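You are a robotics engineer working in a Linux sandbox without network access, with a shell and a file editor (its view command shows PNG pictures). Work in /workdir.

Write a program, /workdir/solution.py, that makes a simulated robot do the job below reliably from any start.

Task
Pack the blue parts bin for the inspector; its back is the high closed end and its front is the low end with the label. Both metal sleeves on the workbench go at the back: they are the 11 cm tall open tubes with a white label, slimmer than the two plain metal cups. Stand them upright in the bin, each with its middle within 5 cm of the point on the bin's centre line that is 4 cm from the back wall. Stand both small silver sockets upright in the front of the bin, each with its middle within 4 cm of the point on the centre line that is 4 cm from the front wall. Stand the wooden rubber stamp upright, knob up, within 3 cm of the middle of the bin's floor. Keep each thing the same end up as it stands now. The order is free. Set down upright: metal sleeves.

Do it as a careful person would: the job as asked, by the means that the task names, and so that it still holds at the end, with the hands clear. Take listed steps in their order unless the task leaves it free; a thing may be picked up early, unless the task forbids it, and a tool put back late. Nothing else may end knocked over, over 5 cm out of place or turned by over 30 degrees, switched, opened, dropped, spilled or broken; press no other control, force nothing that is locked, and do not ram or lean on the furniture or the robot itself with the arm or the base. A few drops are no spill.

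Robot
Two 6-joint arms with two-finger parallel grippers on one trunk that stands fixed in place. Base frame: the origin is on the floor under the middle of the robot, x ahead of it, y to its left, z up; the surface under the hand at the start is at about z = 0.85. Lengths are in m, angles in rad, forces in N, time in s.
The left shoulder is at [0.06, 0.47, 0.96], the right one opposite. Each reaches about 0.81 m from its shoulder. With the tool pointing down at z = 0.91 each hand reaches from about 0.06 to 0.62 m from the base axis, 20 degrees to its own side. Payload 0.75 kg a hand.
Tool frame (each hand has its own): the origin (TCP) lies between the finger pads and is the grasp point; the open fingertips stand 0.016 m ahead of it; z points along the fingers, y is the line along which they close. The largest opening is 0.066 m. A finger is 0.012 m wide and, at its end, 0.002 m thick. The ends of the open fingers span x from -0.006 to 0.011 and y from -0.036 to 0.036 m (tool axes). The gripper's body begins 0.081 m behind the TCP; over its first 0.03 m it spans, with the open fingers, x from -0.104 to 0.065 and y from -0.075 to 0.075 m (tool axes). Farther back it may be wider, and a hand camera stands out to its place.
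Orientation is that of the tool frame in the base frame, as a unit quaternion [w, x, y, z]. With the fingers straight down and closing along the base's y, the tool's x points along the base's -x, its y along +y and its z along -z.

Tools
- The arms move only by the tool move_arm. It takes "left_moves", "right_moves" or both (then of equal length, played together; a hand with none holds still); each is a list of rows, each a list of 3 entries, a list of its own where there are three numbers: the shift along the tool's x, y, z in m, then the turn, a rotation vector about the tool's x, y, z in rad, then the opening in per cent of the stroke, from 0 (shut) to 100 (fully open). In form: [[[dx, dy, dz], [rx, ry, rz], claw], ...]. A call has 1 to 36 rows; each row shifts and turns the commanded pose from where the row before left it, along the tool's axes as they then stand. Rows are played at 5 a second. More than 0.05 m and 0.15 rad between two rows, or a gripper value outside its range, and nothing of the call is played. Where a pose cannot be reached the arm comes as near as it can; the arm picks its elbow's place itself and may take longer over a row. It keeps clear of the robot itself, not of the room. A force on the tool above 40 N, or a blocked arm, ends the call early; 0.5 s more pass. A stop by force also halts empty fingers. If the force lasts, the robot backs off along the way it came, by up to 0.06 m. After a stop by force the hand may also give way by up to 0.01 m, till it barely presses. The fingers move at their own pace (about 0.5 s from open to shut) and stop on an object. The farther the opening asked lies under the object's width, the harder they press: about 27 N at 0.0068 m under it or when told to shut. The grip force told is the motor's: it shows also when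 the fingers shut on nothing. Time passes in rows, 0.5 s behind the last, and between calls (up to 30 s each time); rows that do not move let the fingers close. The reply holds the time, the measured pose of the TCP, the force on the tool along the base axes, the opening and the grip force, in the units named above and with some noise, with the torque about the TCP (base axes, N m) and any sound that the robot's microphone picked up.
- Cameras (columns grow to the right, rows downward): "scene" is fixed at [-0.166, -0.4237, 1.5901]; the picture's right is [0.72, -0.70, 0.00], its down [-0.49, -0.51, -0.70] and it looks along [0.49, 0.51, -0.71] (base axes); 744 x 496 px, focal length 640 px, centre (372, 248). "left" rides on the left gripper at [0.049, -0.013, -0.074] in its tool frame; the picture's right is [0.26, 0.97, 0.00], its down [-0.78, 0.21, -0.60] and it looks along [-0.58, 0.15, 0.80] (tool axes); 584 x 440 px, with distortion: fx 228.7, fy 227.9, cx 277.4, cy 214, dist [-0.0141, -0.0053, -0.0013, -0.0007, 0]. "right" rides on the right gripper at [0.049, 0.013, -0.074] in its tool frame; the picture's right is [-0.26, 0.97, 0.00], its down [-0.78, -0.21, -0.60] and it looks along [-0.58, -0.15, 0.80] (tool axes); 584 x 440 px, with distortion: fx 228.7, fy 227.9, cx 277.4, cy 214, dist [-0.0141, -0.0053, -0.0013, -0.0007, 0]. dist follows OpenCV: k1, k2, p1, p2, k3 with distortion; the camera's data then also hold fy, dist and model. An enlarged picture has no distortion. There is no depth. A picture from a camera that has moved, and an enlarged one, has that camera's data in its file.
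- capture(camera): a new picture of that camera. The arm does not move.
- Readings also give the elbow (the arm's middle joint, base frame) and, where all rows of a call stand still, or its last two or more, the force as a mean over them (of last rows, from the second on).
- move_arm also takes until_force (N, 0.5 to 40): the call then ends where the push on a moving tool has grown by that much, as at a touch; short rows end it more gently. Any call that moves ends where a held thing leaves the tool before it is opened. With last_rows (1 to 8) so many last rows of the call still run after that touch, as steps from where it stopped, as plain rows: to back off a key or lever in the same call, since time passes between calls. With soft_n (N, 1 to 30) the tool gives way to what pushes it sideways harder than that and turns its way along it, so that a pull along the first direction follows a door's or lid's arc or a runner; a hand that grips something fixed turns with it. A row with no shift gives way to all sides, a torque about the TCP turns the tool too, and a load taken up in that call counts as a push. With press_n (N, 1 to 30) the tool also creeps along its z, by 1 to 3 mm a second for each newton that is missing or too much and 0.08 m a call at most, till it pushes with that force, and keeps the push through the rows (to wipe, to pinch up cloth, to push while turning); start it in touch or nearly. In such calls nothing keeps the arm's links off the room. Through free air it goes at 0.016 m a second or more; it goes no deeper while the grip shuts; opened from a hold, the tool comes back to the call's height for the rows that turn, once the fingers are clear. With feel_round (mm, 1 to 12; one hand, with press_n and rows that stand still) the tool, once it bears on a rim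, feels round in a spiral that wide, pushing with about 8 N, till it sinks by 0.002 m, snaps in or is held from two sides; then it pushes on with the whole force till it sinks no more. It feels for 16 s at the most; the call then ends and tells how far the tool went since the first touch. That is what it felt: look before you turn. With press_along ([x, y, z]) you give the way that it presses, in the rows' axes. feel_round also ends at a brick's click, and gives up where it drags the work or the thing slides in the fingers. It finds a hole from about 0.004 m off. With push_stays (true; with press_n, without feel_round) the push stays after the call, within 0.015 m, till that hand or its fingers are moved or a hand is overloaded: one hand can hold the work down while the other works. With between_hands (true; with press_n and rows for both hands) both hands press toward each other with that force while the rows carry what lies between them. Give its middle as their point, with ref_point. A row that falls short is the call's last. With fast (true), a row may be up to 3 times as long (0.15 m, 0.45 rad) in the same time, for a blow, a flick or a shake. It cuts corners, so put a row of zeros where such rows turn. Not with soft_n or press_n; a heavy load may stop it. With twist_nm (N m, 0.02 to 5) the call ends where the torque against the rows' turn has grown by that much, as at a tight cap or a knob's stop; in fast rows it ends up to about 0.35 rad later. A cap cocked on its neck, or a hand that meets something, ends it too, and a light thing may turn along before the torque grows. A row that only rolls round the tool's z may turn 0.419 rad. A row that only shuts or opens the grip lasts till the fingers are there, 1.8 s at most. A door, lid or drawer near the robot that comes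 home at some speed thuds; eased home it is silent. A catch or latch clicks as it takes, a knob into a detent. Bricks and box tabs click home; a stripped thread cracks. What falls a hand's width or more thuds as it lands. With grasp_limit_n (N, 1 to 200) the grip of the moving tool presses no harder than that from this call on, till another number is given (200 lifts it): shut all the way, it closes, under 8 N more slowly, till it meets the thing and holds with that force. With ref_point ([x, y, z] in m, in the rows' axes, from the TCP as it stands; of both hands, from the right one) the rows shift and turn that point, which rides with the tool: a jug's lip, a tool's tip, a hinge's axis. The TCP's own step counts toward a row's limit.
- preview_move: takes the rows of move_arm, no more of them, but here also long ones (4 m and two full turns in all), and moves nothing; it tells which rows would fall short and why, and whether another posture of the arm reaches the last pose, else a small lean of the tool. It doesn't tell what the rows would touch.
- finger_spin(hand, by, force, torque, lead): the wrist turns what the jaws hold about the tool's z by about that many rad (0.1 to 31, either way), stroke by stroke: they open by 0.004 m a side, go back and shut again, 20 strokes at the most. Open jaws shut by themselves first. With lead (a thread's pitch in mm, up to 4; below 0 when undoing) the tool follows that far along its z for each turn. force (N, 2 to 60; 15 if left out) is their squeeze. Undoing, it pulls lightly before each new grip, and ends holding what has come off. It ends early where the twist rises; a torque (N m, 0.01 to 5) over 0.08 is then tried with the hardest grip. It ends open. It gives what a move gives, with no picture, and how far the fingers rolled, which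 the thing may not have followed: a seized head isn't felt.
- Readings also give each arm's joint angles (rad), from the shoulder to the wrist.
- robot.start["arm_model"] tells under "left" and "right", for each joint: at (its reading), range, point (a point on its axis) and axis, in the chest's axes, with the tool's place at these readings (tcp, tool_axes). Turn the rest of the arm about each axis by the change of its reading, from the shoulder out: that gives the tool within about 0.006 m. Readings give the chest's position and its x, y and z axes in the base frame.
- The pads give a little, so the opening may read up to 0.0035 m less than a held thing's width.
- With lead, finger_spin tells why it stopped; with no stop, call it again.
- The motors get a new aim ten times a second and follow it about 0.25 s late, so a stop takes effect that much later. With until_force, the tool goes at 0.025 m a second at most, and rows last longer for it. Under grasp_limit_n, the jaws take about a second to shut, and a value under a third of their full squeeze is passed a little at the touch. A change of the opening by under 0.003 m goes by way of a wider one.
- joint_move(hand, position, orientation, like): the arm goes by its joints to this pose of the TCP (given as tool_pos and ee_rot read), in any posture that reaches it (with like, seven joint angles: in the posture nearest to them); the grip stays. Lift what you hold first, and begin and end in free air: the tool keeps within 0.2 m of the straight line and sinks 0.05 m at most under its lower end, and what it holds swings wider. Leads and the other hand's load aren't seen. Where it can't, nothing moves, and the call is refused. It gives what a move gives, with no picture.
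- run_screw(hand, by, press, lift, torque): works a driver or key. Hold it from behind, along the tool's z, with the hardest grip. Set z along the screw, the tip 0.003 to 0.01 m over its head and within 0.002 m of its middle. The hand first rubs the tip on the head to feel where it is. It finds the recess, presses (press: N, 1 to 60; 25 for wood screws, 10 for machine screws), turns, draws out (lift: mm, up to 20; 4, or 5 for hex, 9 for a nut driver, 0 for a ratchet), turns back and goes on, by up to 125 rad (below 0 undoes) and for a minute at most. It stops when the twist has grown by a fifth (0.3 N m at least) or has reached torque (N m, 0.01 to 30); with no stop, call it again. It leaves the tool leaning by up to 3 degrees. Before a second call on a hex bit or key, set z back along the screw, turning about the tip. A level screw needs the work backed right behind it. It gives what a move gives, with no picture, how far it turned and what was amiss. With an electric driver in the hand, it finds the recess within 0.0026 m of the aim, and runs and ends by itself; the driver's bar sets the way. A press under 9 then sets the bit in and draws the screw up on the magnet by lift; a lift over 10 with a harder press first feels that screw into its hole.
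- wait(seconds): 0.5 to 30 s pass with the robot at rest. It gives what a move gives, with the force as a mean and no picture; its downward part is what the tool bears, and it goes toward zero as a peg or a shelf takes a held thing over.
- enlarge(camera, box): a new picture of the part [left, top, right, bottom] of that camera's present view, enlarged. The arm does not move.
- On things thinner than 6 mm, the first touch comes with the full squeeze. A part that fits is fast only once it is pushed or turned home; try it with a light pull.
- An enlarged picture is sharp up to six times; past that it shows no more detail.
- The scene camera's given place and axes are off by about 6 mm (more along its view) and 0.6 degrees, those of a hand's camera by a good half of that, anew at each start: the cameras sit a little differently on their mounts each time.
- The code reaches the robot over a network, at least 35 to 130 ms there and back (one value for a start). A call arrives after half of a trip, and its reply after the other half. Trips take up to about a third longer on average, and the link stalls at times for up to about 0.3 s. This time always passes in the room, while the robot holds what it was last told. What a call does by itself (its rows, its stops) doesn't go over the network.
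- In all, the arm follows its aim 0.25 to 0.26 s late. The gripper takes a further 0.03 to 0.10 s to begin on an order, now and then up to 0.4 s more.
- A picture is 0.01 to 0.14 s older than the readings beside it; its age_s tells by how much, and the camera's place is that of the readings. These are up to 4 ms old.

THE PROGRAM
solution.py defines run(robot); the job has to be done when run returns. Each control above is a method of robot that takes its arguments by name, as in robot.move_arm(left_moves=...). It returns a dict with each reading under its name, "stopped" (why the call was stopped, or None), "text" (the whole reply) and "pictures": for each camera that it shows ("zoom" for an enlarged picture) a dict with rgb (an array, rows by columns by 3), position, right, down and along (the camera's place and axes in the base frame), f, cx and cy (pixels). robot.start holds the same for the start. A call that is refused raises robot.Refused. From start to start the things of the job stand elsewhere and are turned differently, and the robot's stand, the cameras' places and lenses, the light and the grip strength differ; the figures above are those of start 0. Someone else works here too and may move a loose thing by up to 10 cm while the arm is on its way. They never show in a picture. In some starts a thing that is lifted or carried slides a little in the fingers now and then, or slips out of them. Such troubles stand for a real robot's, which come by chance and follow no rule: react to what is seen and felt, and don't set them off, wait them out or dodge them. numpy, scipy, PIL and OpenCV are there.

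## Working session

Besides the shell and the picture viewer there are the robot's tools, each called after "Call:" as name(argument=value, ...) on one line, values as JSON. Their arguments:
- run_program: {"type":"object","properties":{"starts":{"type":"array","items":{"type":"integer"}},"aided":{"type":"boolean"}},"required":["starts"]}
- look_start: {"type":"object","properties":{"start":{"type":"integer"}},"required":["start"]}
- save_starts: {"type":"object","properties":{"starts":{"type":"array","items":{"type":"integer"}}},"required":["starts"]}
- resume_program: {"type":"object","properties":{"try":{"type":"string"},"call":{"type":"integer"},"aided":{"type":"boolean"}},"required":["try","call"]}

Start 0 reads:
time: 0.0
left_tool_pos: [0.3392, 0.1018, 1.0442]
left_ee_rot: [-0.004, 0.001, 1.0, 0.005]
left_wrist_force: [0.2, 0.0, -0.1]
left_ft_torque: [0.0, -0.02, -0.01]
left_finger_gap: 0.0661
left_finger_force: 0.0
left_joint angles: [0.922, 0.379, 0.0, 1.101, 0.0, 1.676, 0.92]
left_elbow: [0.1589, 0.3348, 1.2168]
right_tool_pos: [0.3392, -0.2445, 1.0461]
right_ee_rot: [-0.003, -0.001, 1.0, -0.003]
right_wrist_force: [-0.2, -0.1, -0.6]
right_ft_torque: [0.0, -0.05, 0.01]
right_finger_gap: 0.0661
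right_finger_force: 0.0
right_joint angles: [0.679, 0.005, 0.0, 1.613, 0.0, 1.534, 0.677]
right_elbow: [0.1068, -0.4307, 1.26]
chest position: [0.0001, -0.0001, 0.96]
chest axes: [[1.0, 0.0, 0.0], [0.0, 1.0, 0.0], [0.0, 0.0, 1.0]]
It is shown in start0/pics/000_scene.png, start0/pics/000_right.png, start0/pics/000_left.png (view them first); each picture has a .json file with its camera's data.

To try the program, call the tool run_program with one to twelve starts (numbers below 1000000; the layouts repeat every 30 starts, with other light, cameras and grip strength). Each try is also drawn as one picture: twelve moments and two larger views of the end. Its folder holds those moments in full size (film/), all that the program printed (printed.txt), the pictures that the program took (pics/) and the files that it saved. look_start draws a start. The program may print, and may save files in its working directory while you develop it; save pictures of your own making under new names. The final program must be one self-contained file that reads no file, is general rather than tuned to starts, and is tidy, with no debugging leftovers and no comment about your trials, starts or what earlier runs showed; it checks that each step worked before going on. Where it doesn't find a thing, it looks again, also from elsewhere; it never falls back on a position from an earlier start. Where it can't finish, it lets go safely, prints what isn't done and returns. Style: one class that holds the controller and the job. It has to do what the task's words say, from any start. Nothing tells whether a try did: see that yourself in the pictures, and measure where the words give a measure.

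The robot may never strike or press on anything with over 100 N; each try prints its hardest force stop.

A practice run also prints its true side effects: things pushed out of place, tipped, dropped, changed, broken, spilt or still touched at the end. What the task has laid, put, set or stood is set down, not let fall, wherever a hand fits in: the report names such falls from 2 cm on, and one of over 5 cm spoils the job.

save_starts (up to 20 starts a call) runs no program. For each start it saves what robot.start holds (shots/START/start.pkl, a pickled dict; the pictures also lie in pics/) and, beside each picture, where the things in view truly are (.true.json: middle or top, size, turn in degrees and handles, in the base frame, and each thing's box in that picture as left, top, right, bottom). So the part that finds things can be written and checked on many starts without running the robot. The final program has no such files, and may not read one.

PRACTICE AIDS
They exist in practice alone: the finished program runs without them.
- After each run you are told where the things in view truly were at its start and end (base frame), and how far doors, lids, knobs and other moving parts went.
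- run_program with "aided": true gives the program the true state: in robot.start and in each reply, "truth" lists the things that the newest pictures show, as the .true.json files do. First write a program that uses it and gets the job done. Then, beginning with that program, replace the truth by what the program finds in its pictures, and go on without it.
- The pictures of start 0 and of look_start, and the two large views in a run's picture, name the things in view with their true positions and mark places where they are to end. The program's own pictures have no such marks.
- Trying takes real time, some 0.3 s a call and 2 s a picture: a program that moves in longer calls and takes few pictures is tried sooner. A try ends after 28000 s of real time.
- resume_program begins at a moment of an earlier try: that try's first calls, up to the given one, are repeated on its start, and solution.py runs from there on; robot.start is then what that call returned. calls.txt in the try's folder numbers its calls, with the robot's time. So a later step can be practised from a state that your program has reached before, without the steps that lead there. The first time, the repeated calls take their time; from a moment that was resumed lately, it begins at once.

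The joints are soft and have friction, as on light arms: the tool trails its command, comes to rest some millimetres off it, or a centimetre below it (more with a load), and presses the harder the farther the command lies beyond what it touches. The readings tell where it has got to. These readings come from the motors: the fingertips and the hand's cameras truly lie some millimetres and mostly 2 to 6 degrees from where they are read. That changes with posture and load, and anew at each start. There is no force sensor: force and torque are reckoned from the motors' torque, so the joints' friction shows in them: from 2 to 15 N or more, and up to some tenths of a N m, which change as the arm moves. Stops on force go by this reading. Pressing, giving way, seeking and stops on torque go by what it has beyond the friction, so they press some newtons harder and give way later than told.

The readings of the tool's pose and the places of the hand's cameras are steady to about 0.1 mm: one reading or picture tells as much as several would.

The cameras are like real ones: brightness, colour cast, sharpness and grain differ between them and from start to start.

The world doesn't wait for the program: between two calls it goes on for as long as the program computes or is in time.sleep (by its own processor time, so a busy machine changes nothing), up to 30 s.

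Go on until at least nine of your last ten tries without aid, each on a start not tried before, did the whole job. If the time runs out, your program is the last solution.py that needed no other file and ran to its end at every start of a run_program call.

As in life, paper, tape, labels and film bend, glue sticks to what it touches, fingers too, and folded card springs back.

```bash
cd /workdir; ls -laR . | head -50; cat start0/pics/*.json; nproc; free -g; python3 -c "import cv2, scipy, numpy; print(cv2.__version__, scipy.__version__, numpy.__version__)"; pip list 2>/dev/null
```

```text
.:
total 16
drwxr-xr-x  4 agent agent 4096 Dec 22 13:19 .
drwxr-xr-x 22 root  root  4096 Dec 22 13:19 ..
drwxr-xr-x  2 agent agent 4096 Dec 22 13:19 pics
drwxr-xr-x  3 agent agent 4096 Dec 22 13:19 start0

./pics:
total 8
drwxr-xr-x 2 agent agent 4096 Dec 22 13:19 .
drwxr-xr-x 4 agent agent 4096 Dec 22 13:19 ..

./start0:
total 12
drwxr-xr-x 3 agent agent 4096 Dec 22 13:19 .
drwxr-xr-x 4 agent agent 4096 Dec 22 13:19 ..
drwxr-xr-x 2 agent agent 4096 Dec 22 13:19 pics

./start0/pics:
total 1144
drwxr-xr-x 2 agent agent   4096 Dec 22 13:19 .
drwxr-xr-x 3 agent agent   4096 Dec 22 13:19 ..
-rw-r--r-- 1 agent agent    277 Jan  1  1970 000_left.json
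-rw-r--r-- 1 agent agent 317970 Jan  1  1970 000_left.png
-rw-r--r-- 1 agent agent    280 Jan  1  1970 000_right.json
-rw-r--r-- 1 agent agent 334668 Jan  1  1970 000_right.png
-rw-r--r-- 1 agent agent    198 Jan  1  1970 000_scene.json
-rw-r--r-- 1 agent agent 493634 Jan  1  1970 000_scene.png
{"position": [0.2916, 0.088, 1.1181], "right": [-0.253, 0.9674, 0.0129], "down": [0.7814, 0.1965, 0.5924], "along": [0.5705, 0.1599, -0.8056], "f": 228.7, "cx": 277.4, "cy": 214.0, "fy": 227.9, "dist": [-0.0141, -0.0053, -0.0013, -0.0007, 0], "model": "radial", "age_s": 0.028}{"position": [0.2911, -0.2315, 1.1201], "right": [0.2546, 0.967, -0.0078], "down": [0.7801, -0.2007, 0.5927], "along": [0.5715, -0.157, -0.8055], "f": 228.7, "cx": 277.4, "cy": 214.0, "fy": 227.9, "dist": [-0.0141, -0.0053, -0.0013, -0.0007, 0], "model": "radial", "age_s": 0.039}{"position": [-0.166, -0.4237, 1.5901], "right": [0.7183, -0.6957, 0.0], "down": [-0.4937, -0.5097, -0.7046], "along": [0.4902, 0.5061, -0.7096], "f": 640.1, "cx": 372.0, "cy": 248.0, "age_s": 0.03}2
               total        used        free      shared  buff/cache   available
Mem:               3           0           3           0           0           3
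Swap:              0           0           0
4.12.0 1.16.1 2.3.5
```

View /workdir/start0/pics/000_scene.png

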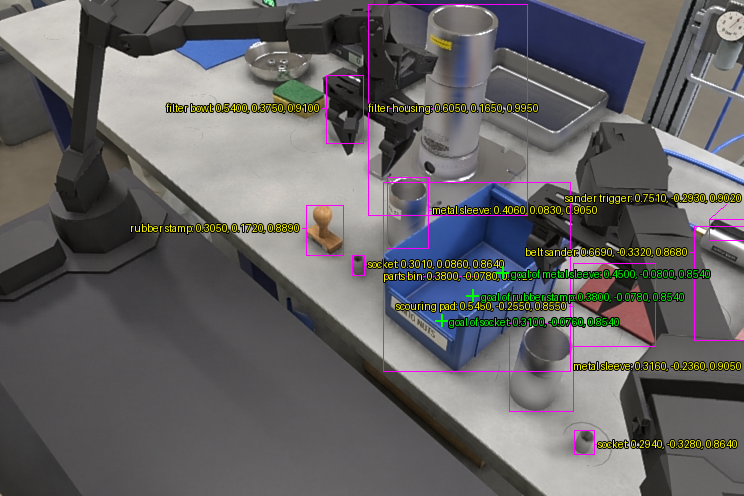

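View /workdir/start0/pics/000_right.png

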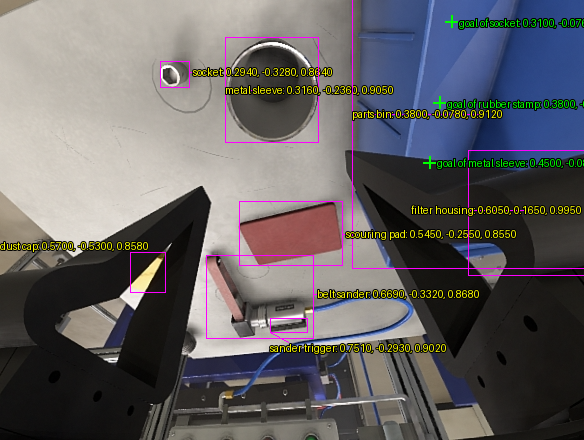

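View /workdir/start0/pics/000_left.png

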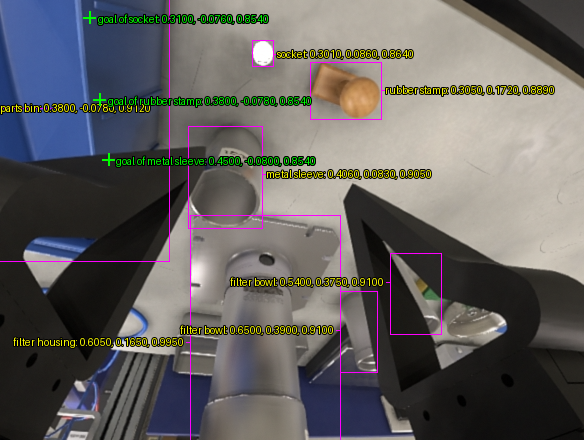

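Call:
save_starts(starts=[0,1,2,3,4,5,6,7,8,9,10,11,12,13,14,15,16,17,18,19])

```text
shots/0: start.pkl, pics/000_scene.true.json, pics/000_right.true.json, pics/000_left.true.json
shots/1: start.pkl, pics/000_scene.true.json, pics/000_right.true.json, pics/000_left.true.json
shots/2: start.pkl, pics/000_scene.true.json, pics/000_right.true.json, pics/000_left.true.json
shots/3: start.pkl, pics/000_scene.true.json, pics/000_right.true.json, pics/000_left.true.json
shots/4: start.pkl, pics/000_scene.true.json, pics/000_right.true.json, pics/000_left.true.json
shots/5: start.pkl, pics/000_scene.true.json, pics/000_right.true.json, pics/000_left.true.json
shots/6: start.pkl, pics/000_scene.true.json, pics/000_right.true.json, pics/000_left.true.json
shots/7: start.pkl, pics/000_scene.true.json, pics/000_right.true.json, pics/000_left.true.json
shots/8: start.pkl, pics/000_scene.true.json, pics/000_right.true.json, pics/000_left.true.json
shots/9: start.pkl, pics/000_scene.true.json, pics/000_right.true.json, pics/000_left.true.json
shots/10: start.pkl, pics/000_scene.true.json, pics/000_right.true.json, pics/000_left.true.json
shots/11: start.pkl, pics/000_scene.true.json, pics/000_right.true.json, pics/000_left.true.json
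shots/12: start.pkl, pics/000_scene.true.json, pics/000_right.true.json, pics/000_left.true.json
shots/13: start.pkl, pics/000_scene.true.json, pics/000_right.true.json, pics/000_left.true.json
shots/14: start.pkl, pics/000_scene.true.json, pics/000_right.true.json, pics/000_left.true.json
shots/15: start.pkl, pics/000_scene.true.json, pics/000_right.true.json, pics/000_left.true.json
shots/16: start.pkl, pics/000_scene.true.json, pics/000_right.true.json, pics/000_left.true.json
shots/17: start.pkl, pics/000_scene.true.json, pics/000_right.true.json, pics/000_left.true.json
shots/18: start.pkl, pics/000_scene.true.json, pics/000_right.true.json, pics/000_left.true.json
shots/19: start.pkl, pics/000_scene.true.json, pics/000_right.true.json, pics/000_left.true.json
```

```bash
cd /workdir; ls shots/0 shots/0/pics; cat shots/0/pics/000_scene.true.json; echo; python3 -c "
import pickle,numpy as np
d=pickle.load(open('shots/0/start.pkl','rb'))
for k,v in d.items():
    if k=='pictures':
        for c,p in v.items():
            print(c,{a:(b.shape if hasattr(b,'shape') and b.size>10 else b) for a,b in p.items()})
    else: print(k,repr(v))
"
```

```text
shots/0:
pics
start.pkl

shots/0/pics:
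000_left.json
000_left.png
000_left.true.json
000_right.json
000_right.png
000_right.true.json
000_scene.json
000_scene.png
000_scene.true.json
{"time_s": 0.0, "things": [{"name": "socket", "centre": [0.301, 0.086, 0.864], "size": [0.019, 0.018, 0.028], "yaw": 42.0, "tilt": 0, "foot_top_z": [0.85, 0.878], "box": [352, 255, 364, 275]}, {"name": "parts bin", "top": [0.38, -0.078, 0.854], "size": [0.136, 0.221], "yaw": -91.0}, {"name": "socket", "centre": [0.294, -0.328, 0.864], "size": [0.019, 0.018, 0.028], "yaw": 147.0, "tilt": 0, "foot_top_z": [0.85, 0.878], "box": [574, 430, 594, 454]}, {"name": "rubber stamp", "centre": [0.305, 0.172, 0.889], "size": [0.062, 0.032, 0.078], "yaw": -90.0, "tilt": 0, "foot_top_z": [0.85, 0.928], "handles": [[0.305, 0.172, 0.911]], "box": [306, 205, 343, 255]}, {"name": "metal sleeve", "centre": [0.406, 0.083, 0.905], "size": [0.06, 0.058, 0.11], "yaw": -95.0, "tilt": 0, "foot_top_z": [0.85, 0.96], "box": [387, 177, 428, 248]}, {"name": "metal sleeve", "centre": [0.316, -0.236, 0.905], "size": [0.06, 0.058, 0.11], "yaw": 72.0, "tilt": 0, "foot_top_z": [0.85, 0.96], "box": [509, 323, 573, 411]}, {"name": "parts bin", "centre": [0.38, -0.078, 0.912], "size": [0.15, 0.235, 0.125], "yaw": -91.0, "tilt": 0, "foot_top_z": [0.85, 0.975], "handles": [[0.266, -0.075, 0.915]], "box": [383, 182, 570, 371]}, {"name": "scouring pad", "centre": [0.545, -0.255, 0.855], "corners": [[0.598, -0.325, 0.856], [0.588, -0.179, 0.856], [0.492, -0.185, 0.854], [0.502, -0.331, 0.855]], "top_z": 0.859, "box": [573, 263, 655, 346]}, {"name": "filter housing", "centre": [0.605, 0.165, 0.995], "size": [0.228, 0.228, 0.29], "yaw": -86.0, "tilt": 0, "foot_top_z": [0.85, 1.14], "box": [368, 4, 527, 215]}, {"name": "filter bowl", "centre": [0.54, 0.375, 0.91], "size": [0.074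, 0.072, 0.12], "yaw": -90.0, "tilt": 0, "foot_top_z": [0.85, 0.97], "box": [326, 75, 363, 143]}, {"name": "dust cap", "centre": [0.57, -0.53, 0.858], "size": [0.117, 0.117, 0.016], "yaw": -90.0, "tilt": 0, "foot_top_z": [0.85, 0.866]}, {"name": "sander trigger", "centre": [0.751, -0.293, 0.902], "handles": [[0.751, -0.326, 0.906]], "moves": "turns", "axis": [1.0, 0.0, 0.08], "pivot": [0.752, -0.269, 0.896], "now": -0.0, "shut_open": [0.0, 6.0], "box": [709, 219, 744, 240]}, {"name": "belt sander", "centre": [0.669, -0.332, 0.868], "size": [0.169, 0.226, 0.047], "yaw": -90.0, "tilt": 5, "foot_top_z": [0.834, 0.903], "box": [694, 226, 744, 340]}, {"name": "filter bowl", "centre": [0.65, 0.39, 0.91], "size": [0.074, 0.072, 0.12], "yaw": -90.0, "tilt": 0, "foot_top_z": [0.85, 0.97]}]}
stopped None
text 'time: 0.0\nleft_tool_pos: [0.3392, 0.1018, 1.0442]\nleft_ee_rot: [-0.004, 0.001, 1.0, 0.005]\nleft_wrist_force: [0.2, 0.0, -0.1]\nleft_ft_torque: [0.0, -0.02, -0.01]\nleft_finger_gap: 0.0661\nleft_finger_force: 0.0\nleft_joint angles: [0.922, 0.379, 0.0, 1.101, 0.0, 1.676, 0.92]\nleft_elbow: [0.1589, 0.3348, 1.2168]\nright_tool_pos: [0.3392, -0.2445, 1.0461]\nright_ee_rot: [-0.003, -0.001, 1.0, -0.003]\nright_wrist_force: [-0.2, -0.1, -0.6]\nright_ft_torque: [0.0, -0.05, 0.01]\nright_finger_gap: 0.0661\nright_finger_force: 0.0\nright_joint angles: [0.679, 0.005, 0.0, 1.613, 0.0, 1.534, 0.677]\nright_elbow: [0.1068, -0.4307, 1.26]\nchest position: [0.0001, -0.0001, 0.96]\nchest axes: [[1.0, 0.0, 0.0], [0.0, 1.0, 0.0], [0.0, 0.0, 1.0]]'
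time 0.0
left_tool_pos [0.3392, 0.1018, 1.0442]
left_ee_rot [-0.004, 0.001, 1.0, 0.005]
left_wrist_force [0.2, 0.0, -0.1]
left_ft_torque [0.0, -0.02, -0.01]
left_finger_gap 0.0661
left_finger_force 0.0
left_joint angles [0.922, 0.379, 0.0, 1.101, 0.0, 1.676, 0.92]
left_elbow [0.1589, 0.3348, 1.2168]
right_tool_pos [0.3392, -0.2445, 1.0461]
right_ee_rot [-0.003, -0.001, 1.0, -0.003]
right_wrist_force [-0.2, -0.1, -0.6]
right_ft_torque [0.0, -0.05, 0.01]
right_finger_gap 0.0661
right_finger_force 0.0
right_joint angles [0.679, 0.005, 0.0, 1.613, 0.0, 1.534, 0.677]
right_elbow [0.1068, -0.4307, 1.26]
chest position [0.0001, -0.0001, 0.96]
chest axes [[1.0, 0.0, 0.0], [0.0, 1.0, 0.0], [0.0, 0.0, 1.0]]
scene {'position': array([-0.166 , -0.4237,  1.5901]), 'right': array([ 0.7183, -0.6957,  0.    ]), 'down': array([-0.4937, -0.5097, -0.7046]), 'along': array([ 0.4902,  0.5061, -0.7096]), 'f': 640.1, 'cx': 372.0, 'cy': 248.0, 'age_s': 0.03, 'rgb': (496, 744, 3)}
right {'position': array([ 0.2911, -0.2315,  1.1201]), 'right': array([ 0.2546,  0.967 , -0.0078]), 'down': array([ 0.7801, -0.2007,  0.5927]), 'along': array([ 0.5715, -0.157 , -0.8055]), 'f': 228.7, 'cx': 277.4, 'cy': 214.0, 'fy': 227.9, 'dist': array([-0.0141, -0.0053, -0.0013, -0.0007,  0.    ]), 'model': 'radial', 'age_s': 0.039, 'rgb': (440, 584, 3)}
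left {'position': array([0.2916, 0.088 , 1.1181]), 'right': array([-0.253 ,  0.9674,  0.0129]), 'down': array([0.7814, 0.1965, 0.5924]), 'along': array([ 0.5705,  0.1599, -0.8056]), 'f': 228.7, 'cx': 277.4, 'cy': 214.0, 'fy': 227.9, 'dist': array([-0.0141, -0.0053, -0.0013, -0.0007,  0.    ]), 'model': 'radial', 'age_s': 0.028, 'rgb': (440, 584, 3)}
arm_model {'left': {'at': [0.92188, 0.37856, 0.0, 1.10148, 0.0007, 1.67552, 0.91944], 'range': [[-3.05433, 3.05433], [-1.81514, 1.22173], [0.0, 0.0], [0.03491, 3.10669], [-3.05433, 3.05433], [-1.8326, 2.19911], [-3.05433, 3.05433]], 'point': [[0.06, 0.47, -0.048], [0.06, 0.47, 0.0], [0.06, 0.47, 0.0], [0.1604, 0.3376, 0.2568], [0.2808, 0.1789, 0.2749], [0.341, 0.0996, 0.284], [0.34, 0.1007, 0.1793]], 'axis': [[0.0, 0.0, -1.0], [0.7967, 0.6043, 0.0], [0.0, 0.0, 0.0], [0.7967, 0.6043, 0.0], [-0.6018, 0.7935, -0.0908], [0.7968, 0.6043, -0.0006], [0.0089, -0.0107, 0.9999]], 'slides': [False, False, False, False, False, False, False], 'tcp': [0.3393, 0.1017, 0.0843], 'tool_axes': [[-1.0, 0.0017, 0.0081], [0.0018, 0.9999, 0.0106], [-0.0081, 0.0107, -0.9999]]}, 'right': {'at': [0.67963, 0.00506, 0.0, 1.61199, -0.00052, 1.53432, 0.67632], 'range': [[-3.05433, 3.05433], [-1.81514, 1.22173], [0.0, 0.0], [0.03491, 3.10669], [-3.05433, 3.05433], [-1.8326, 2.19911], [-3.05433, 3.05433]], 'point': [[0.06, -0.47, -0.0481], [0.06, -0.47, 0.0], [0.06, -0.47, 0.0], [0.1075, -0.4316, 0.2997], [0.2629, -0.3061, 0.2905], [0.3406, -0.2433, 0.2858], [0.3398, -0.244, 0.1811]], 'axis': [[0.0, 0.0, 1.0], [-0.6285, 0.7778, 0.0], [0.0, 0.0, 0.0], [-0.6285, 0.7778, 0.0], [0.777, 0.6278, -0.0462], [-0.6285, 0.7778, -0.0005], [-0.0073, -0.0066, -1.0]], 'slides': [False, False, False, False, False, False, False], 'tcp': [0.3392, -0.2446, 0.0861], 'tool_axes':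 [[-1.0, -0.0025, 0.0065], [-0.0025, 1.0, -0.0066], [-0.0065, -0.0066, -1.0]]}}
```

Call:
save_starts(starts=[20,21,22,23,24,25,26,27,28,29])

```text
shots/20: start.pkl, pics/000_scene.true.json, pics/000_right.true.json, pics/000_left.true.json
shots/21: start.pkl, pics/000_scene.true.json, pics/000_right.true.json, pics/000_left.true.json
shots/22: start.pkl, pics/000_scene.true.json, pics/000_right.true.json, pics/000_left.true.json
shots/23: start.pkl, pics/000_scene.true.json, pics/000_right.true.json, pics/000_left.true.json
shots/24: start.pkl, pics/000_scene.true.json, pics/000_right.true.json, pics/000_left.true.json
shots/25: start.pkl, pics/000_scene.true.json, pics/000_right.true.json, pics/000_left.true.json
shots/26: start.pkl, pics/000_scene.true.json, pics/000_right.true.json, pics/000_left.true.json
shots/27: start.pkl, pics/000_scene.true.json, pics/000_right.true.json, pics/000_left.true.json
shots/28: start.pkl, pics/000_scene.true.json, pics/000_right.true.json, pics/000_left.true.json
shots/29: start.pkl, pics/000_scene.true.json, pics/000_right.true.json, pics/000_left.true.json
```

```bash
cd /workdir; mkdir -p dev; cat > dev/summ.py <<'E'
import json,pickle,sys,os
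for s in sorted(map(int,os.listdir('shots'))):
    th={}
    for c in ('scene','left','right'):
        for t in json.load(open(f'shots/{s}/pics/000_{c}.true.json'))['things']:
            k=(t['name'],tuple(t.get('centre',t.get('top'))))
            th.setdefault(k,t)
    d=pickle.load(open(f'shots/{s}/start.pkl','rb'))
    p=d['pictures']['scene']
    print('==',s,'L',d['left_tool_pos'],'R',d['right_tool_pos'],'cam',p['position'],p['along'],p['f'],d['chest position'])
    o=[]
    for k,t in sorted(th.items()):
        if t['name'] in('socket','metal sleeve','rubber stamp','parts bin','filter bowl') and 'centre' in t:
            print('   ',t['name'],t['centre'],t['size'],t['yaw'],t['foot_top_z'])
        else: o.append((t['name'],t.get('centre',t.get('top'))))
    if s<3: print('    other',o)
E
python3 dev/summ.py
```

```text
== 0 L [0.3392, 0.1018, 1.0442] R [0.3392, -0.2445, 1.0461] cam [-0.166  -0.4237  1.5901] [ 0.4902  0.5061 -0.7096] 640.1 [0.0001, -0.0001, 0.96]
    filter bowl [0.54, 0.375, 0.91] [0.074, 0.072, 0.12] -90.0 [0.85, 0.97]
    filter bowl [0.65, 0.39, 0.91] [0.074, 0.072, 0.12] -90.0 [0.85, 0.97]
    metal sleeve [0.316, -0.236, 0.905] [0.06, 0.058, 0.11] 72.0 [0.85, 0.96]
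    metal sleeve [0.406, 0.083, 0.905] [0.06, 0.058, 0.11] -95.0 [0.85, 0.96]
    parts bin [0.38, -0.078, 0.912] [0.15, 0.235, 0.125] -91.0 [0.85, 0.975]
    rubber stamp [0.305, 0.172, 0.889] [0.062, 0.032, 0.078] -90.0 [0.85, 0.928]
    socket [0.294, -0.328, 0.864] [0.019, 0.018, 0.028] 147.0 [0.85, 0.878]
    socket [0.301, 0.086, 0.864] [0.019, 0.018, 0.028] 42.0 [0.85, 0.878]
    other [('belt sander', [0.669, -0.332, 0.868]), ('dust cap', [0.57, -0.53, 0.858]), ('filter housing', [0.605, 0.165, 0.995]), ('parts bin', [0.38, -0.078, 0.854]), ('sander trigger', [0.751, -0.293, 0.902]), ('scouring pad', [0.545, -0.255, 0.855])]
== 1 L [0.3438, 0.0824, 1.0432] R [0.3628, -0.2089, 1.0459] cam [-0.2664 -0.477   1.4442] [ 0.6586  0.5339 -0.5303] 681.4 [0.0, -0.0001, 0.9601]
    filter bowl [0.54, 0.375, 0.91] [0.074, 0.072, 0.12] -90.0 [0.85, 0.97]
    metal sleeve [0.376, -0.319, 0.905] [0.06, 0.058, 0.11] 2.0 [0.85, 0.96]
    metal sleeve [0.396, 0.14, 0.905] [0.06, 0.058, 0.11] 73.0 [0.85, 0.96]
    parts bin [0.359, -0.063, 0.912] [0.15, 0.235, 0.125] -97.0 [0.85, 0.975]
    rubber stamp [0.327, 0.203, 0.889] [0.062, 0.032, 0.078] -90.0 [0.85, 0.928]
    socket [0.28, 0.109, 0.864] [0.019, 0.018, 0.028] -162.0 [0.85, 0.878]
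    socket [0.3, -0.267, 0.864] [0.019, 0.018, 0.028] 6.0 [0.85, 0.878]
    other [('belt sander', [0.669, -0.332, 0.868]), ('dust cap', [0.57, -0.53, 0.858]), ('filter housing', [0.605, 0.165, 0.995]), ('parts bin', [0.359, -0.063, 0.854]), ('sander trigger', [0.751, -0.293, 0.902]), ('scouring pad', [0.545, -0.255, 0.855])]
== 2 L [0.2834, 0.0621, 1.0439] R [0.2799, -0.2175, 1.1504] cam [0.7664 0.2391 1.5954] [-0.6067 -0.2809 -0.7436] 626.4 [0.0001, -0.0, 0.9599]
    filter bowl [0.54, 0.375, 0.91] [0.074, 0.072, 0.12] -90.0 [0.85, 0.97]
    metal sleeve [0.369, -0.281, 0.905] [0.06, 0.058, 0.11] 75.0 [0.85, 0.96]
    metal sleeve [0.388, 0.184, 0.905] [0.06, 0.058, 0.11] 178.0 [0.85, 0.96]
    parts bin [0.321, -0.098, 0.912] [0.15, 0.235, 0.125] -95.0 [0.85, 0.975]
    rubber stamp [0.417, 0.259, 0.889] [0.062, 0.032, 0.078] -90.0 [0.85, 0.928]
    socket [0.264, 0.022, 0.864] [0.019, 0.018, 0.028] 67.0 [0.85, 0.878]
    socket [0.282, -0.405, 0.864] [0.019, 0.018, 0.028] -138.0 [0.85, 0.878]
    other [('filter housing', [0.605, 0.165, 0.995]), ('parts bin', [0.321, -0.098, 0.854]), ('scouring pad', [0.545, -0.255, 0.855])]
== 3 L [0.2902, 0.0145, 1.0427] R [0.2981, -0.1915, 1.0887] cam [0.6773 0.3021 1.6329] [-0.47   -0.4396 -0.7654] 652.2 [-0.0001, 0.0, 0.9599]
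    metal sleeve [0.417, 0.025, 0.905] [0.06, 0.058, 0.11] 94.0 [0.85, 0.96]
    metal sleeve [0.493, -0.31, 0.905] [0.06, 0.058, 0.11] -3.0 [0.85, 0.96]
    parts bin [0.42, -0.1, 0.912] [0.15, 0.235, 0.125] -90.0 [0.85, 0.975]
    rubber stamp [0.298, 0.122, 0.889] [0.062, 0.032, 0.078] -90.0 [0.85, 0.928]
    socket [0.326, 0.043, 0.864] [0.019, 0.018, 0.028] 97.0 [0.85, 0.878]
    socket [0.327, -0.393, 0.864] [0.019, 0.018, 0.028] 121.0 [0.85, 0.878]
== 4 L [0.3437, 0.086, 1.0437] R [0.3426, -0.2385, 1.0455] cam [0.7678 0.5037 1.5009] [-0.589  -0.53   -0.6101] 635.7 [-0.0002, -0.0002, 0.96]
    filter bowl [0.54, 0.375, 0.91] [0.074, 0.072, 0.12] -90.0 [0.85, 0.97]
    metal sleeve [0.388, 0.065, 0.905] [0.06, 0.058, 0.11] 88.0 [0.85, 0.96]
    metal sleeve [0.434, -0.32, 0.905] [0.06, 0.058, 0.11] 83.0 [0.85, 0.96]
    parts bin [0.37, -0.1, 0.912] [0.15, 0.235, 0.125] -90.0 [0.85, 0.975]
    rubber stamp [0.365, 0.315, 0.889] [0.062, 0.032, 0.078] -90.0 [0.85, 0.928]
    socket [0.264, -0.001, 0.864] [0.019, 0.018, 0.028] -12.0 [0.85, 0.878]
    socket [0.284, -0.315, 0.864] [0.019, 0.018, 0.028] -127.0 [0.85, 0.878]
== 5 L [0.2846, 0.0571, 1.0826] R [0.3483, -0.232, 1.0747] cam [ 0.8151 -0.0689  1.6105] [-0.6472  0.0289 -0.7618] 681.4 [0.0001, 0.0001, 0.96]
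    filter bowl [0.54, 0.325, 0.91] [0.074, 0.072, 0.12] -90.0 [0.85, 0.97]
    metal sleeve [0.345, -0.318, 0.905] [0.06, 0.058, 0.11] 1.0 [0.85, 0.96]
    metal sleeve [0.425, 0.05, 0.905] [0.06, 0.058, 0.11] -5.0 [0.85, 0.96]
    parts bin [0.348, -0.124, 0.912] [0.15, 0.235, 0.125] 88.0 [0.85, 0.975]
    rubber stamp [0.391, 0.224, 0.889] [0.062, 0.032, 0.078] -90.0 [0.85, 0.928]
    socket [0.276, 0.055, 0.864] [0.019, 0.018, 0.028] -124.0 [0.85, 0.878]
    socket [0.29, -0.387, 0.864] [0.019, 0.018, 0.028] -111.0 [0.85, 0.878]
== 6 L [0.3966, 0.4697, 1.1105] R [0.3272, -0.2609, 1.116] cam [-0.2873 -0.3157  1.6572] [ 0.6549  0.2906 -0.6976] 681.4 [0.0001, 0.0001, 0.9601]
    filter bowl [0.59, 0.325, 0.91] [0.074, 0.072, 0.12] -90.0 [0.85, 0.97]
    filter bowl [0.7, 0.34, 0.91] [0.074, 0.072, 0.12] -90.0 [0.85, 0.97]
    metal sleeve [0.374, -0.364, 0.905] [0.06, 0.058, 0.11] 172.0 [0.85, 0.96]
    metal sleeve [0.416, -0.001, 0.905] [0.06, 0.058, 0.11] -14.0 [0.85, 0.96]
    parts bin [0.42, -0.15, 0.912] [0.15, 0.235, 0.125] -90.0 [0.85, 0.975]
    rubber stamp [0.32, 0.111, 0.889] [0.062, 0.032, 0.078] -90.0 [0.85, 0.928]
    socket [0.313, -0.021, 0.864] [0.019, 0.018, 0.028] 109.0 [0.85, 0.878]
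    socket [0.319, -0.441, 0.864] [0.019, 0.018, 0.028] -61.0 [0.85, 0.878]
== 7 L [0.2705, 0.1042, 1.1091] R [0.3351, -0.1146, 1.044] cam [-0.134  -0.3859  1.604 ] [ 0.4602  0.5056 -0.7298] 664.6 [-0.0, 0.0001, 0.96]
    metal sleeve [0.358, -0.229, 0.905] [0.06, 0.058, 0.11] 176.0 [0.85, 0.96]
    metal sleeve [0.366, 0.133, 0.905] [0.06, 0.058, 0.11] -99.0 [0.85, 0.96]
    parts bin [0.323, -0.046, 0.912] [0.15, 0.235, 0.125] 10.0 [0.85, 0.975]
    rubber stamp [0.306, 0.349, 0.889] [0.062, 0.032, 0.078] -90.0 [0.85, 0.928]
    socket [0.263, -0.23, 0.864] [0.019, 0.018, 0.028] 126.0 [0.85, 0.878]
    socket [0.272, 0.126, 0.864] [0.019, 0.018, 0.028] -1.0 [0.85, 0.878]
== 8 L [0.2602, 0.129, 1.1071] R [0.3333, -0.1202, 1.045] cam [ 0.7686 -0.3309  1.5468] [-0.6059  0.3815 -0.6981] 599.8 [-0.0, -0.0, 0.9599]
    metal sleeve [0.391, -0.258, 0.905] [0.06, 0.058, 0.11] -13.0 [0.85, 0.96]
    metal sleeve [0.41, 0.209, 0.905] [0.06, 0.058, 0.11] -14.0 [0.85, 0.96]
    parts bin [0.37, -0.05, 0.912] [0.15, 0.235, 0.125] -90.0 [0.85, 0.975]
    rubber stamp [0.255, 0.301, 0.889] [0.062, 0.032, 0.078] -90.0 [0.85, 0.928]
    socket [0.263, 0.105, 0.864] [0.019, 0.018, 0.028] -82.0 [0.85, 0.878]
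    socket [0.264, -0.264, 0.864] [0.019, 0.018, 0.028] 148.0 [0.85, 0.878]
== 9 L [0.3424, 0.0919, 1.0442] R [0.4052, -0.2782, 1.0453] cam [-0.3251 -0.4203  1.5716] [ 0.6141  0.4565 -0.6438] 673.1 [0.0, 0.0002, 0.9601]
    filter bowl [0.54, 0.375, 0.91] [0.074, 0.072, 0.12] -90.0 [0.85, 0.97]
    filter bowl [0.65, 0.39, 0.91] [0.074, 0.072, 0.12] -90.0 [0.85, 0.97]
    metal sleeve [0.318, 0.143, 0.905] [0.06, 0.058, 0.11] -177.0 [0.85, 0.96]
    metal sleeve [0.336, -0.229, 0.905] [0.06, 0.058, 0.11] 85.0 [0.85, 0.96]
    parts bin [0.334, -0.097, 0.912] [0.15, 0.235, 0.125] 92.0 [0.85, 0.975]
    rubber stamp [0.305, 0.321, 0.889] [0.062, 0.032, 0.078] -90.0 [0.85, 0.928]
    socket [0.279, -0.408, 0.864] [0.019, 0.018, 0.028] -5.0 [0.85, 0.878]
    socket [0.282, 0.037, 0.864] [0.019, 0.018, 0.028] -153.0 [0.85, 0.878]
== 10 L [0.2831, 0.063, 1.0444] R [0.3387, -0.2459, 1.0991] cam [0.8539 0.2977 1.5471] [-0.6718 -0.3476 -0.6541] 601.2 [-0.0002, -0.0, 0.9601]
    filter bowl [0.54, 0.375, 0.91] [0.074, 0.072, 0.12] -90.0 [0.85, 0.97]
    metal sleeve [0.378, -0.396, 0.905] [0.06, 0.058, 0.11] -165.0 [0.85, 0.96]
    metal sleeve [0.395, 0.082, 0.905] [0.06, 0.058, 0.11] -22.0 [0.85, 0.96]
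    parts bin [0.335, -0.09, 0.912] [0.15, 0.235, 0.125] -64.0 [0.85, 0.975]
    rubber stamp [0.405, 0.305, 0.889] [0.062, 0.032, 0.078] -90.0 [0.85, 0.928]
    socket [0.275, 0.085, 0.864] [0.019, 0.018, 0.028] -50.0 [0.85, 0.878]
    socket [0.295, -0.326, 0.864] [0.019, 0.018, 0.028] 74.0 [0.85, 0.878]
== 11 L [0.2808, 0.0724, 1.0906] R [0.2967, -0.1944, 1.0993] cam [-0.3239 -0.4455  1.5051] [ 0.662   0.4749 -0.5798] 680.2 [-0.0, -0.0, 0.9599]
    filter bowl [0.54, 0.375, 0.91] [0.074, 0.072, 0.12] -90.0 [0.85, 0.97]
    metal sleeve [0.367, 0.17, 0.905] [0.06, 0.058, 0.11] -87.0 [0.85, 0.96]
    metal sleeve [0.409, -0.28, 0.905] [0.06, 0.058, 0.11] 9.0 [0.85, 0.96]
    parts bin [0.392, -0.109, 0.912] [0.15, 0.235, 0.125] 176.0 [0.85, 0.975]
    rubber stamp [0.296, 0.182, 0.889] [0.062, 0.032, 0.078] -90.0 [0.85, 0.928]
    socket [0.276, -0.01, 0.864] [0.019, 0.018, 0.028] 143.0 [0.85, 0.878]
    socket [0.278, -0.399, 0.864] [0.019, 0.018, 0.028] -80.0 [0.85, 0.878]
== 12 L [0.2876, 0.039, 1.0435] R [0.3176, -0.2729, 1.1273] cam [0.6995 0.0952 1.6677] [-0.5389 -0.1927 -0.82  ] 681.4 [0.0, -0.0, 0.9601]
    filter bowl [0.54, 0.375, 0.91] [0.074, 0.072, 0.12] -90.0 [0.85, 0.97]
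    metal sleeve [0.359, 0.037, 0.905] [0.06, 0.058, 0.11] 9.0 [0.85, 0.96]
    metal sleeve [0.394, -0.307, 0.905] [0.06, 0.058, 0.11] -11.0 [0.85, 0.96]
    parts bin [0.37, -0.1, 0.912] [0.15, 0.235, 0.125] -90.0 [0.85, 0.975]
    rubber stamp [0.271, 0.132, 0.889] [0.062, 0.032, 0.078] -90.0 [0.85, 0.928]
    socket [0.294, -0.258, 0.864] [0.019, 0.018, 0.028] 102.0 [0.85, 0.878]
    socket [0.295, 0.005, 0.864] [0.019, 0.018, 0.028] 18.0 [0.85, 0.878]
== 13 L [0.3446, 0.083, 1.0438] R [0.3184, -0.156, 1.0458] cam [0.7533 0.0401 1.6817] [-0.5876 -0.0074 -0.8091] 659.0 [0.0002, 0.0001, 0.9602]
    filter bowl [0.54, 0.375, 0.91] [0.074, 0.072, 0.12] -90.0 [0.85, 0.97]
    metal sleeve [0.428, -0.235, 0.905] [0.06, 0.058, 0.11] 164.0 [0.85, 0.96]
    metal sleeve [0.435, 0.097, 0.905] [0.06, 0.058, 0.11] 176.0 [0.85, 0.96]
    parts bin [0.334, -0.085, 0.912] [0.15, 0.235, 0.125] 86.0 [0.85, 0.975]
    rubber stamp [0.387, 0.327, 0.889] [0.062, 0.032, 0.078] -90.0 [0.85, 0.928]
    socket [0.298, 0.033, 0.864] [0.019, 0.018, 0.028] -75.0 [0.85, 0.878]
    socket [0.299, -0.333, 0.864] [0.019, 0.018, 0.028] 70.0 [0.85, 0.878]
== 14 L [0.2711, 0.1043, 1.1003] R [0.367, -0.1997, 1.0446] cam [ 0.8416 -0.2141  1.5657] [-0.6771  0.256  -0.6899] 618.1 [0.0, 0.0001, 0.9598]
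    filter bowl [0.54, 0.375, 0.91] [0.074, 0.072, 0.12] -90.0 [0.85, 0.97]
    metal sleeve [0.372, -0.27, 0.905] [0.06, 0.058, 0.11] 95.0 [0.85, 0.96]
    metal sleeve [0.396, 0.178, 0.905] [0.06, 0.058, 0.11] 161.0 [0.85, 0.96]
    parts bin [0.356, -0.101, 0.912] [0.15, 0.235, 0.125] -177.0 [0.85, 0.975]
    rubber stamp [0.283, 0.334, 0.889] [0.062, 0.032, 0.078] -90.0 [0.85, 0.928]
    socket [0.271, 0.055, 0.864] [0.019, 0.018, 0.028] -12.0 [0.85, 0.878]
    socket [0.278, -0.331, 0.864] [0.019, 0.018, 0.028] -17.0 [0.85, 0.878]
== 15 L [0.2876, 0.0373, 1.0444] R [0.2811, -0.2162, 1.1517] cam [0.8422 0.0492 1.5983] [-0.7001 -0.0625 -0.7113] 606.3 [-0.0002, -0.0, 0.9601]
    filter bowl [0.54, 0.375, 0.91] [0.074, 0.072, 0.12] -90.0 [0.85, 0.97]
    metal sleeve [0.395, -0.303, 0.905] [0.06, 0.058, 0.11] 78.0 [0.85, 0.96]
    metal sleeve [0.422, 0.129, 0.905] [0.06, 0.058, 0.11] -180.0 [0.85, 0.96]
    parts bin [0.311, -0.118, 0.912] [0.15, 0.235, 0.125] -114.0 [0.85, 0.975]
    rubber stamp [0.363, 0.322, 0.889] [0.062, 0.032, 0.078] -90.0 [0.85, 0.928]
    socket [0.284, -0.34, 0.864] [0.019, 0.018, 0.028] -109.0 [0.85, 0.878]
    socket [0.302, 0.072, 0.864] [0.019, 0.018, 0.028] -59.0 [0.85, 0.878]
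== 16 L [0.3222, 0.1479, 1.0457] R [0.264, -0.1193, 1.0958] cam [ 0.6923 -0.3872  1.4984] [-0.5545  0.4918 -0.6713] 605.2 [0.0, 0.0001, 0.9601]
    filter bowl [0.54, 0.425, 0.91] [0.074, 0.072, 0.12] -90.0 [0.85, 0.97]
    metal sleeve [0.327, -0.197, 0.905] [0.06, 0.058, 0.11] 87.0 [0.85, 0.96]
    metal sleeve [0.412, 0.201, 0.905] [0.06, 0.058, 0.11] 11.0 [0.85, 0.96]
    parts bin [0.325, -0.05, 0.912] [0.15, 0.235, 0.125] -93.0 [0.85, 0.975]
    rubber stamp [0.315, 0.22, 0.889] [0.062, 0.032, 0.078] -90.0 [0.85, 0.928]
    socket [0.264, 0.12, 0.864] [0.019, 0.018, 0.028] 119.0 [0.85, 0.878]
    socket [0.268, -0.252, 0.864] [0.019, 0.018, 0.028] 154.0 [0.85, 0.878]
== 17 L [0.3372, 0.1092, 1.0437] R [0.2613, -0.1261, 1.0949] cam [ 0.0025 -0.759   1.2841] [ 0.3391  0.8465 -0.4104] 681.4 [-0.0001, -0.0001, 0.9601]
    filter bowl [0.59, 0.425, 0.91] [0.074, 0.072, 0.12] -90.0 [0.85, 0.97]
    metal sleeve [0.394, -0.236, 0.905] [0.06, 0.058, 0.11] -94.0 [0.85, 0.96]
    metal sleeve [0.485, 0.218, 0.905] [0.06, 0.058, 0.11] 172.0 [0.85, 0.96]
    parts bin [0.404, -0.07, 0.912] [0.15, 0.235, 0.125] -4.0 [0.85, 0.975]
    rubber stamp [0.342, 0.22, 0.889] [0.062, 0.032, 0.078] -90.0 [0.85, 0.928]
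    socket [0.339, 0.131, 0.864] [0.019, 0.018, 0.028] -46.0 [0.85, 0.878]
    socket [0.356, -0.348, 0.864] [0.019, 0.018, 0.028] -84.0 [0.85, 0.878]
== 18 L [0.2845, 0.0571, 1.066] R [0.2928, -0.2, 1.1191] cam [0.3737 0.4569 1.6413] [-0.1385 -0.6118 -0.7788] 572.7 [-0.0, -0.0001, 0.9601]
    metal sleeve [0.456, 0.098, 0.905] [0.06, 0.058, 0.11] -22.0 [0.85, 0.96]
    metal sleeve [0.466, -0.312, 0.905] [0.06, 0.058, 0.11] 108.0 [0.85, 0.96]
    parts bin [0.371, -0.057, 0.912] [0.15, 0.235, 0.125] 74.0 [0.85, 0.975]
    rubber stamp [0.299, 0.186, 0.889] [0.062, 0.032, 0.078] -90.0 [0.85, 0.928]
    socket [0.316, -0.302, 0.864] [0.019, 0.018, 0.028] 52.0 [0.85, 0.878]
    socket [0.334, 0.088, 0.864] [0.019, 0.018, 0.028] -162.0 [0.85, 0.878]
== 19 L [0.2883, 0.03, 1.0434] R [0.3255, -0.2623, 1.1049] cam [ 0.652  -0.4638  1.5783] [-0.4452  0.5173 -0.7309] 561.6 [-0.0001, 0.0001, 0.9601]
    metal sleeve [0.343, 0.135, 0.905] [0.06, 0.058, 0.11] 87.0 [0.85, 0.96]
    metal sleeve [0.381, -0.273, 0.905] [0.06, 0.058, 0.11] -20.0 [0.85, 0.96]
    parts bin [0.337, -0.121, 0.912] [0.15, 0.235, 0.125] -87.0 [0.85, 0.975]
    rubber stamp [0.408, 0.237, 0.889] [0.062, 0.032, 0.078] -90.0 [0.85, 0.928]
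    socket [0.248, 0.037, 0.864] [0.019, 0.018, 0.028] -69.0 [0.85, 0.878]
    socket [0.261, -0.378, 0.864] [0.019, 0.018, 0.028] 170.0 [0.85, 0.878]
== 20 L [0.2861, 0.0499, 1.0437] R [0.344, -0.3375, 1.0942] cam [-0.3292 -0.457   1.4974] [ 0.6966  0.4455 -0.5623] 681.4 [0.0, 0.0, 0.9601]
    filter bowl [0.54, 0.325, 0.91] [0.074, 0.072, 0.12] -90.0 [0.85, 0.97]
    metal sleeve [0.39, 0.078, 0.905] [0.06, 0.058, 0.11] -75.0 [0.85, 0.96]
    metal sleeve [0.434, -0.387, 0.905] [0.06, 0.058, 0.11] 17.0 [0.85, 0.96]
    parts bin [0.325, -0.111, 0.912] [0.15, 0.235, 0.125] 102.0 [0.85, 0.975]
    rubber stamp [0.423, 0.208, 0.889] [0.062, 0.032, 0.078] -90.0 [0.85, 0.928]
    socket [0.298, -0.403, 0.864] [0.019, 0.018, 0.028] -86.0 [0.85, 0.878]
    socket [0.302, 0.035, 0.864] [0.019, 0.018, 0.028] -60.0 [0.85, 0.878]
== 21 L [0.289, 0.0256, 1.0438] R [0.3423, -0.3088, 1.0873] cam [0.6824 0.4089 1.7019] [-0.4912 -0.4336 -0.7554] 564.6 [-0.0002, 0.0, 0.96]
    filter bowl [0.54, 0.325, 0.91] [0.074, 0.072, 0.12] -90.0 [0.85, 0.97]
    metal sleeve [0.429, -0.002, 0.905] [0.06, 0.058, 0.11] 178.0 [0.85, 0.96]
    metal sleeve [0.433, -0.432, 0.905] [0.06, 0.058, 0.11] -7.0 [0.85, 0.96]
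    parts bin [0.331, -0.151, 0.912] [0.15, 0.235, 0.125] 76.0 [0.85, 0.975]
    rubber stamp [0.28, 0.304, 0.889] [0.062, 0.032, 0.078] -90.0 [0.85, 0.928]
    socket [0.261, -0.016, 0.864] [0.019, 0.018, 0.028] -55.0 [0.85, 0.878]
    socket [0.262, -0.335, 0.864] [0.019, 0.018, 0.028] -148.0 [0.85, 0.878]
== 22 L [0.2832, 0.0621, 1.0439] R [0.3139, -0.2772, 1.1483] cam [0.9612 0.1727 1.466 ] [-0.8101 -0.2124 -0.5465] 617.4 [0.0, 0.0, 0.96]
    filter bowl [0.54, 0.375, 0.91] [0.074, 0.072, 0.12] -90.0 [0.85, 0.97]
    metal sleeve [0.334, -0.383, 0.905] [0.06, 0.058, 0.11] 162.0 [0.85, 0.96]
    metal sleeve [0.432, 0.057, 0.905] [0.06, 0.058, 0.11] 82.0 [0.85, 0.96]
    parts bin [0.338, -0.133, 0.912] [0.15, 0.235, 0.125] -33.0 [0.85, 0.975]
    rubber stamp [0.402, 0.304, 0.889] [0.062, 0.032, 0.078] -90.0 [0.85, 0.928]
    socket [0.271, -0.377, 0.864] [0.019, 0.018, 0.028] -44.0 [0.85, 0.878]
    socket [0.289, 0.053, 0.864] [0.019, 0.018, 0.028] -82.0 [0.85, 0.878]
== 23 L [0.3393, 0.1005, 1.0447] R [0.291, -0.2028, 1.1261] cam [-0.2226 -0.3939  1.6731] [ 0.4695  0.4475 -0.7611] 644.0 [0.0, 0.0001, 0.96]
    filter bowl [0.54, 0.375, 0.91] [0.074, 0.072, 0.12] -90.0 [0.85, 0.97]
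    filter bowl [0.65, 0.39, 0.91] [0.074, 0.072, 0.12] -90.0 [0.85, 0.97]
    metal sleeve [0.325, -0.256, 0.905] [0.06, 0.058, 0.11] 170.0 [0.85, 0.96]
    metal sleeve [0.339, 0.128, 0.905] [0.06, 0.058, 0.11] -98.0 [0.85, 0.96]
    parts bin [0.31, -0.083, 0.912] [0.15, 0.235, 0.125] -93.0 [0.85, 0.975]
    rubber stamp [0.253, 0.224, 0.889] [0.062, 0.032, 0.078] -90.0 [0.85, 0.928]
    socket [0.273, -0.394, 0.864] [0.019, 0.018, 0.028] -58.0 [0.85, 0.878]
    socket [0.281, 0.038, 0.864] [0.019, 0.018, 0.028] -159.0 [0.85, 0.878]
== 24 L [0.2894, 0.022, 1.0438] R [0.3298, -0.3185, 1.0678] cam [-0.1228 -0.0027  1.5029] [ 0.6893 -0.0223 -0.7241] 330.1 [-0.0, -0.0, 0.96]
    metal sleeve [0.27, -0.268, 0.905] [0.06, 0.058, 0.11] -168.0 [0.85, 0.96]
    metal sleeve [0.352, 0.05, 0.905] [0.06, 0.058, 0.11] -111.0 [0.85, 0.96]
    parts bin [0.37, -0.1, 0.912] [0.15, 0.235, 0.125] -90.0 [0.85, 0.975]
    rubber stamp [0.289, 0.168, 0.889] [0.062, 0.032, 0.078] -90.0 [0.85, 0.928]
    socket [0.268, -0.4, 0.864] [0.019, 0.018, 0.028] -174.0 [0.85, 0.878]
    socket [0.274, 0.026, 0.864] [0.019, 0.018, 0.028] -76.0 [0.85, 0.878]
== 25 L [0.2893, 0.0197, 1.0439] R [0.3941, -0.3223, 1.0466] cam [0.7177 0.9336 2.02  ] [-0.3223 -0.6701 -0.6686] 681.4 [0.0, 0.0002, 0.96]
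    metal sleeve [0.357, -0.373, 0.905] [0.06, 0.058, 0.11] -18.0 [0.85, 0.96]
    metal sleeve [0.402, 0.077, 0.905] [0.06, 0.058, 0.11] -172.0 [0.85, 0.96]
    parts bin [0.338, -0.131, 0.912] [0.15, 0.235, 0.125] -82.0 [0.85, 0.975]
    rubber stamp [0.318, 0.081, 0.889] [0.062, 0.032, 0.078] -90.0 [0.85, 0.928]
    socket [0.292, 0.017, 0.864] [0.019, 0.018, 0.028] 162.0 [0.85, 0.878]
    socket [0.308, -0.297, 0.864] [0.019, 0.018, 0.028] -40.0 [0.85, 0.878]
== 26 L [0.2883, 0.0326, 1.044] R [0.3127, -0.3262, 1.1724] cam [0.366  0.86   2.2774] [-0.0662 -0.575  -0.8155] 681.4 [0.0002, -0.0003, 0.9598]
    filter bowl [0.59, 0.325, 0.91] [0.074, 0.072, 0.12] -90.0 [0.85, 0.97]
    metal sleeve [0.33, -0.362, 0.905] [0.06, 0.058, 0.11] 176.0 [0.85, 0.96]
    metal sleeve [0.338, 0.087, 0.905] [0.06, 0.058, 0.11] -164.0 [0.85, 0.96]
    parts bin [0.366, -0.196, 0.912] [0.15, 0.235, 0.125] -78.0 [0.85, 0.975]
    rubber stamp [0.465, 0.176, 0.889] [0.062, 0.032, 0.078] -90.0 [0.85, 0.928]
    socket [0.32, -0.42, 0.864] [0.019, 0.018, 0.028] 105.0 [0.85, 0.878]
    socket [0.333, -0.05, 0.864] [0.019, 0.018, 0.028] -66.0 [0.85, 0.878]
== 27 L [0.2861, 0.0472, 1.0441] R [0.3609, -0.2109, 1.0455] cam [0.8726 0.2853 1.5704] [-0.6602 -0.3968 -0.6377] 670.1 [0.0001, -0.0, 0.9599]
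    metal sleeve [0.405, 0.105, 0.905] [0.06, 0.058, 0.11] 106.0 [0.85, 0.96]
    metal sleeve [0.481, -0.341, 0.905] [0.06, 0.058, 0.11] 99.0 [0.85, 0.96]
    parts bin [0.349, -0.1, 0.912] [0.15, 0.235, 0.125] -23.0 [0.85, 0.975]
    rubber stamp [0.286, 0.276, 0.889] [0.062, 0.032, 0.078] -90.0 [0.85, 0.928]
    socket [0.302, 0.097, 0.864] [0.019, 0.018, 0.028] -29.0 [0.85, 0.878]
    socket [0.314, -0.306, 0.864] [0.019, 0.018, 0.028] -107.0 [0.85, 0.878]
== 28 L [0.2849, 0.0541, 1.0443] R [0.3705, -0.29, 1.0462] cam [0.534  0.7359 1.7784] [-0.271  -0.6696 -0.6915] 681.4 [-0.0002, 0.0001, 0.9599]
    filter bowl [0.54, 0.375, 0.91] [0.074, 0.072, 0.12] -90.0 [0.85, 0.97]
    metal sleeve [0.326, 0.146, 0.905] [0.06, 0.058, 0.11] 87.0 [0.85, 0.96]
    metal sleeve [0.355, -0.26, 0.905] [0.06, 0.058, 0.11] -172.0 [0.85, 0.96]
    parts bin [0.37, -0.1, 0.912] [0.15, 0.235, 0.125] -90.0 [0.85, 0.975]
    rubber stamp [0.418, 0.154, 0.889] [0.062, 0.032, 0.078] -90.0 [0.85, 0.928]
    socket [0.286, -0.351, 0.864] [0.019, 0.018, 0.028] 143.0 [0.85, 0.878]
    socket [0.299, 0.033, 0.864] [0.019, 0.018, 0.028] 14.0 [0.85, 0.878]
== 29 L [0.3094, 0.1725, 1.0874] R [0.2725, -0.1, 1.1011] cam [0.6205 0.3459 1.6896] [-0.36   -0.3985 -0.8436] 526.5 [0.0001, 0.0001, 0.9602]
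    metal sleeve [0.358, 0.159, 0.905] [0.06, 0.058, 0.11] 81.0 [0.85, 0.96]
    metal sleeve [0.468, -0.281, 0.905] [0.06, 0.058, 0.11] 179.0 [0.85, 0.96]
    parts bin [0.333, 0.003, 0.912] [0.15, 0.235, 0.125] 73.0 [0.85, 0.975]
    rubber stamp [0.45, 0.271, 0.889] [0.062, 0.032, 0.078] -90.0 [0.85, 0.928]
    socket [0.269, 0.181, 0.864] [0.019, 0.018, 0.028] -64.0 [0.85, 0.878]
    socket [0.281, -0.276, 0.864] [0.019, 0.018, 0.028] 120.0 [0.85, 0.878]
```

```bash
cd /workdir; cat > dev/mont.py <<'E'
import cv2,numpy as np,sys
def mont(files,out,cols=3,scale=1.0,labels=None):
    ims=[cv2.imread(f) if isinstance(f,str) else f for f in files]
    h=max(i.shape[0] for i in ims);w=max(i.shape[1] for i in ims)
    rows=(len(ims)+cols-1)//cols
    M=np.zeros((rows*h,cols*w,3),np.uint8)
    for k,i in enumerate(ims):
        i=i.copy()
        if labels: cv2.putText(i,str(labels[k]),(5,20),0,0.7,(0,255,255),2)
        M[k//cols*h:k//cols*h+i.shape[0],k%cols*w:k%cols*w+i.shape[1]]=i
    if scale!=1: M=cv2.resize(M,None,fx=scale,fy=scale,interpolation=cv2.INTER_AREA)
    cv2.imwrite(out,M)
E
cd /workdir; python3 -c "
import sys; sys.path.insert(0,'dev')
from mont import *
for k in range(5):
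    r=range(k*6,k*6+6)
    mont([f'shots/{s}/pics/000_scene.png' for s in r],f'dev/m{k}.jpg',3,0.9,list(r))
"
```

```text
(no output)
```

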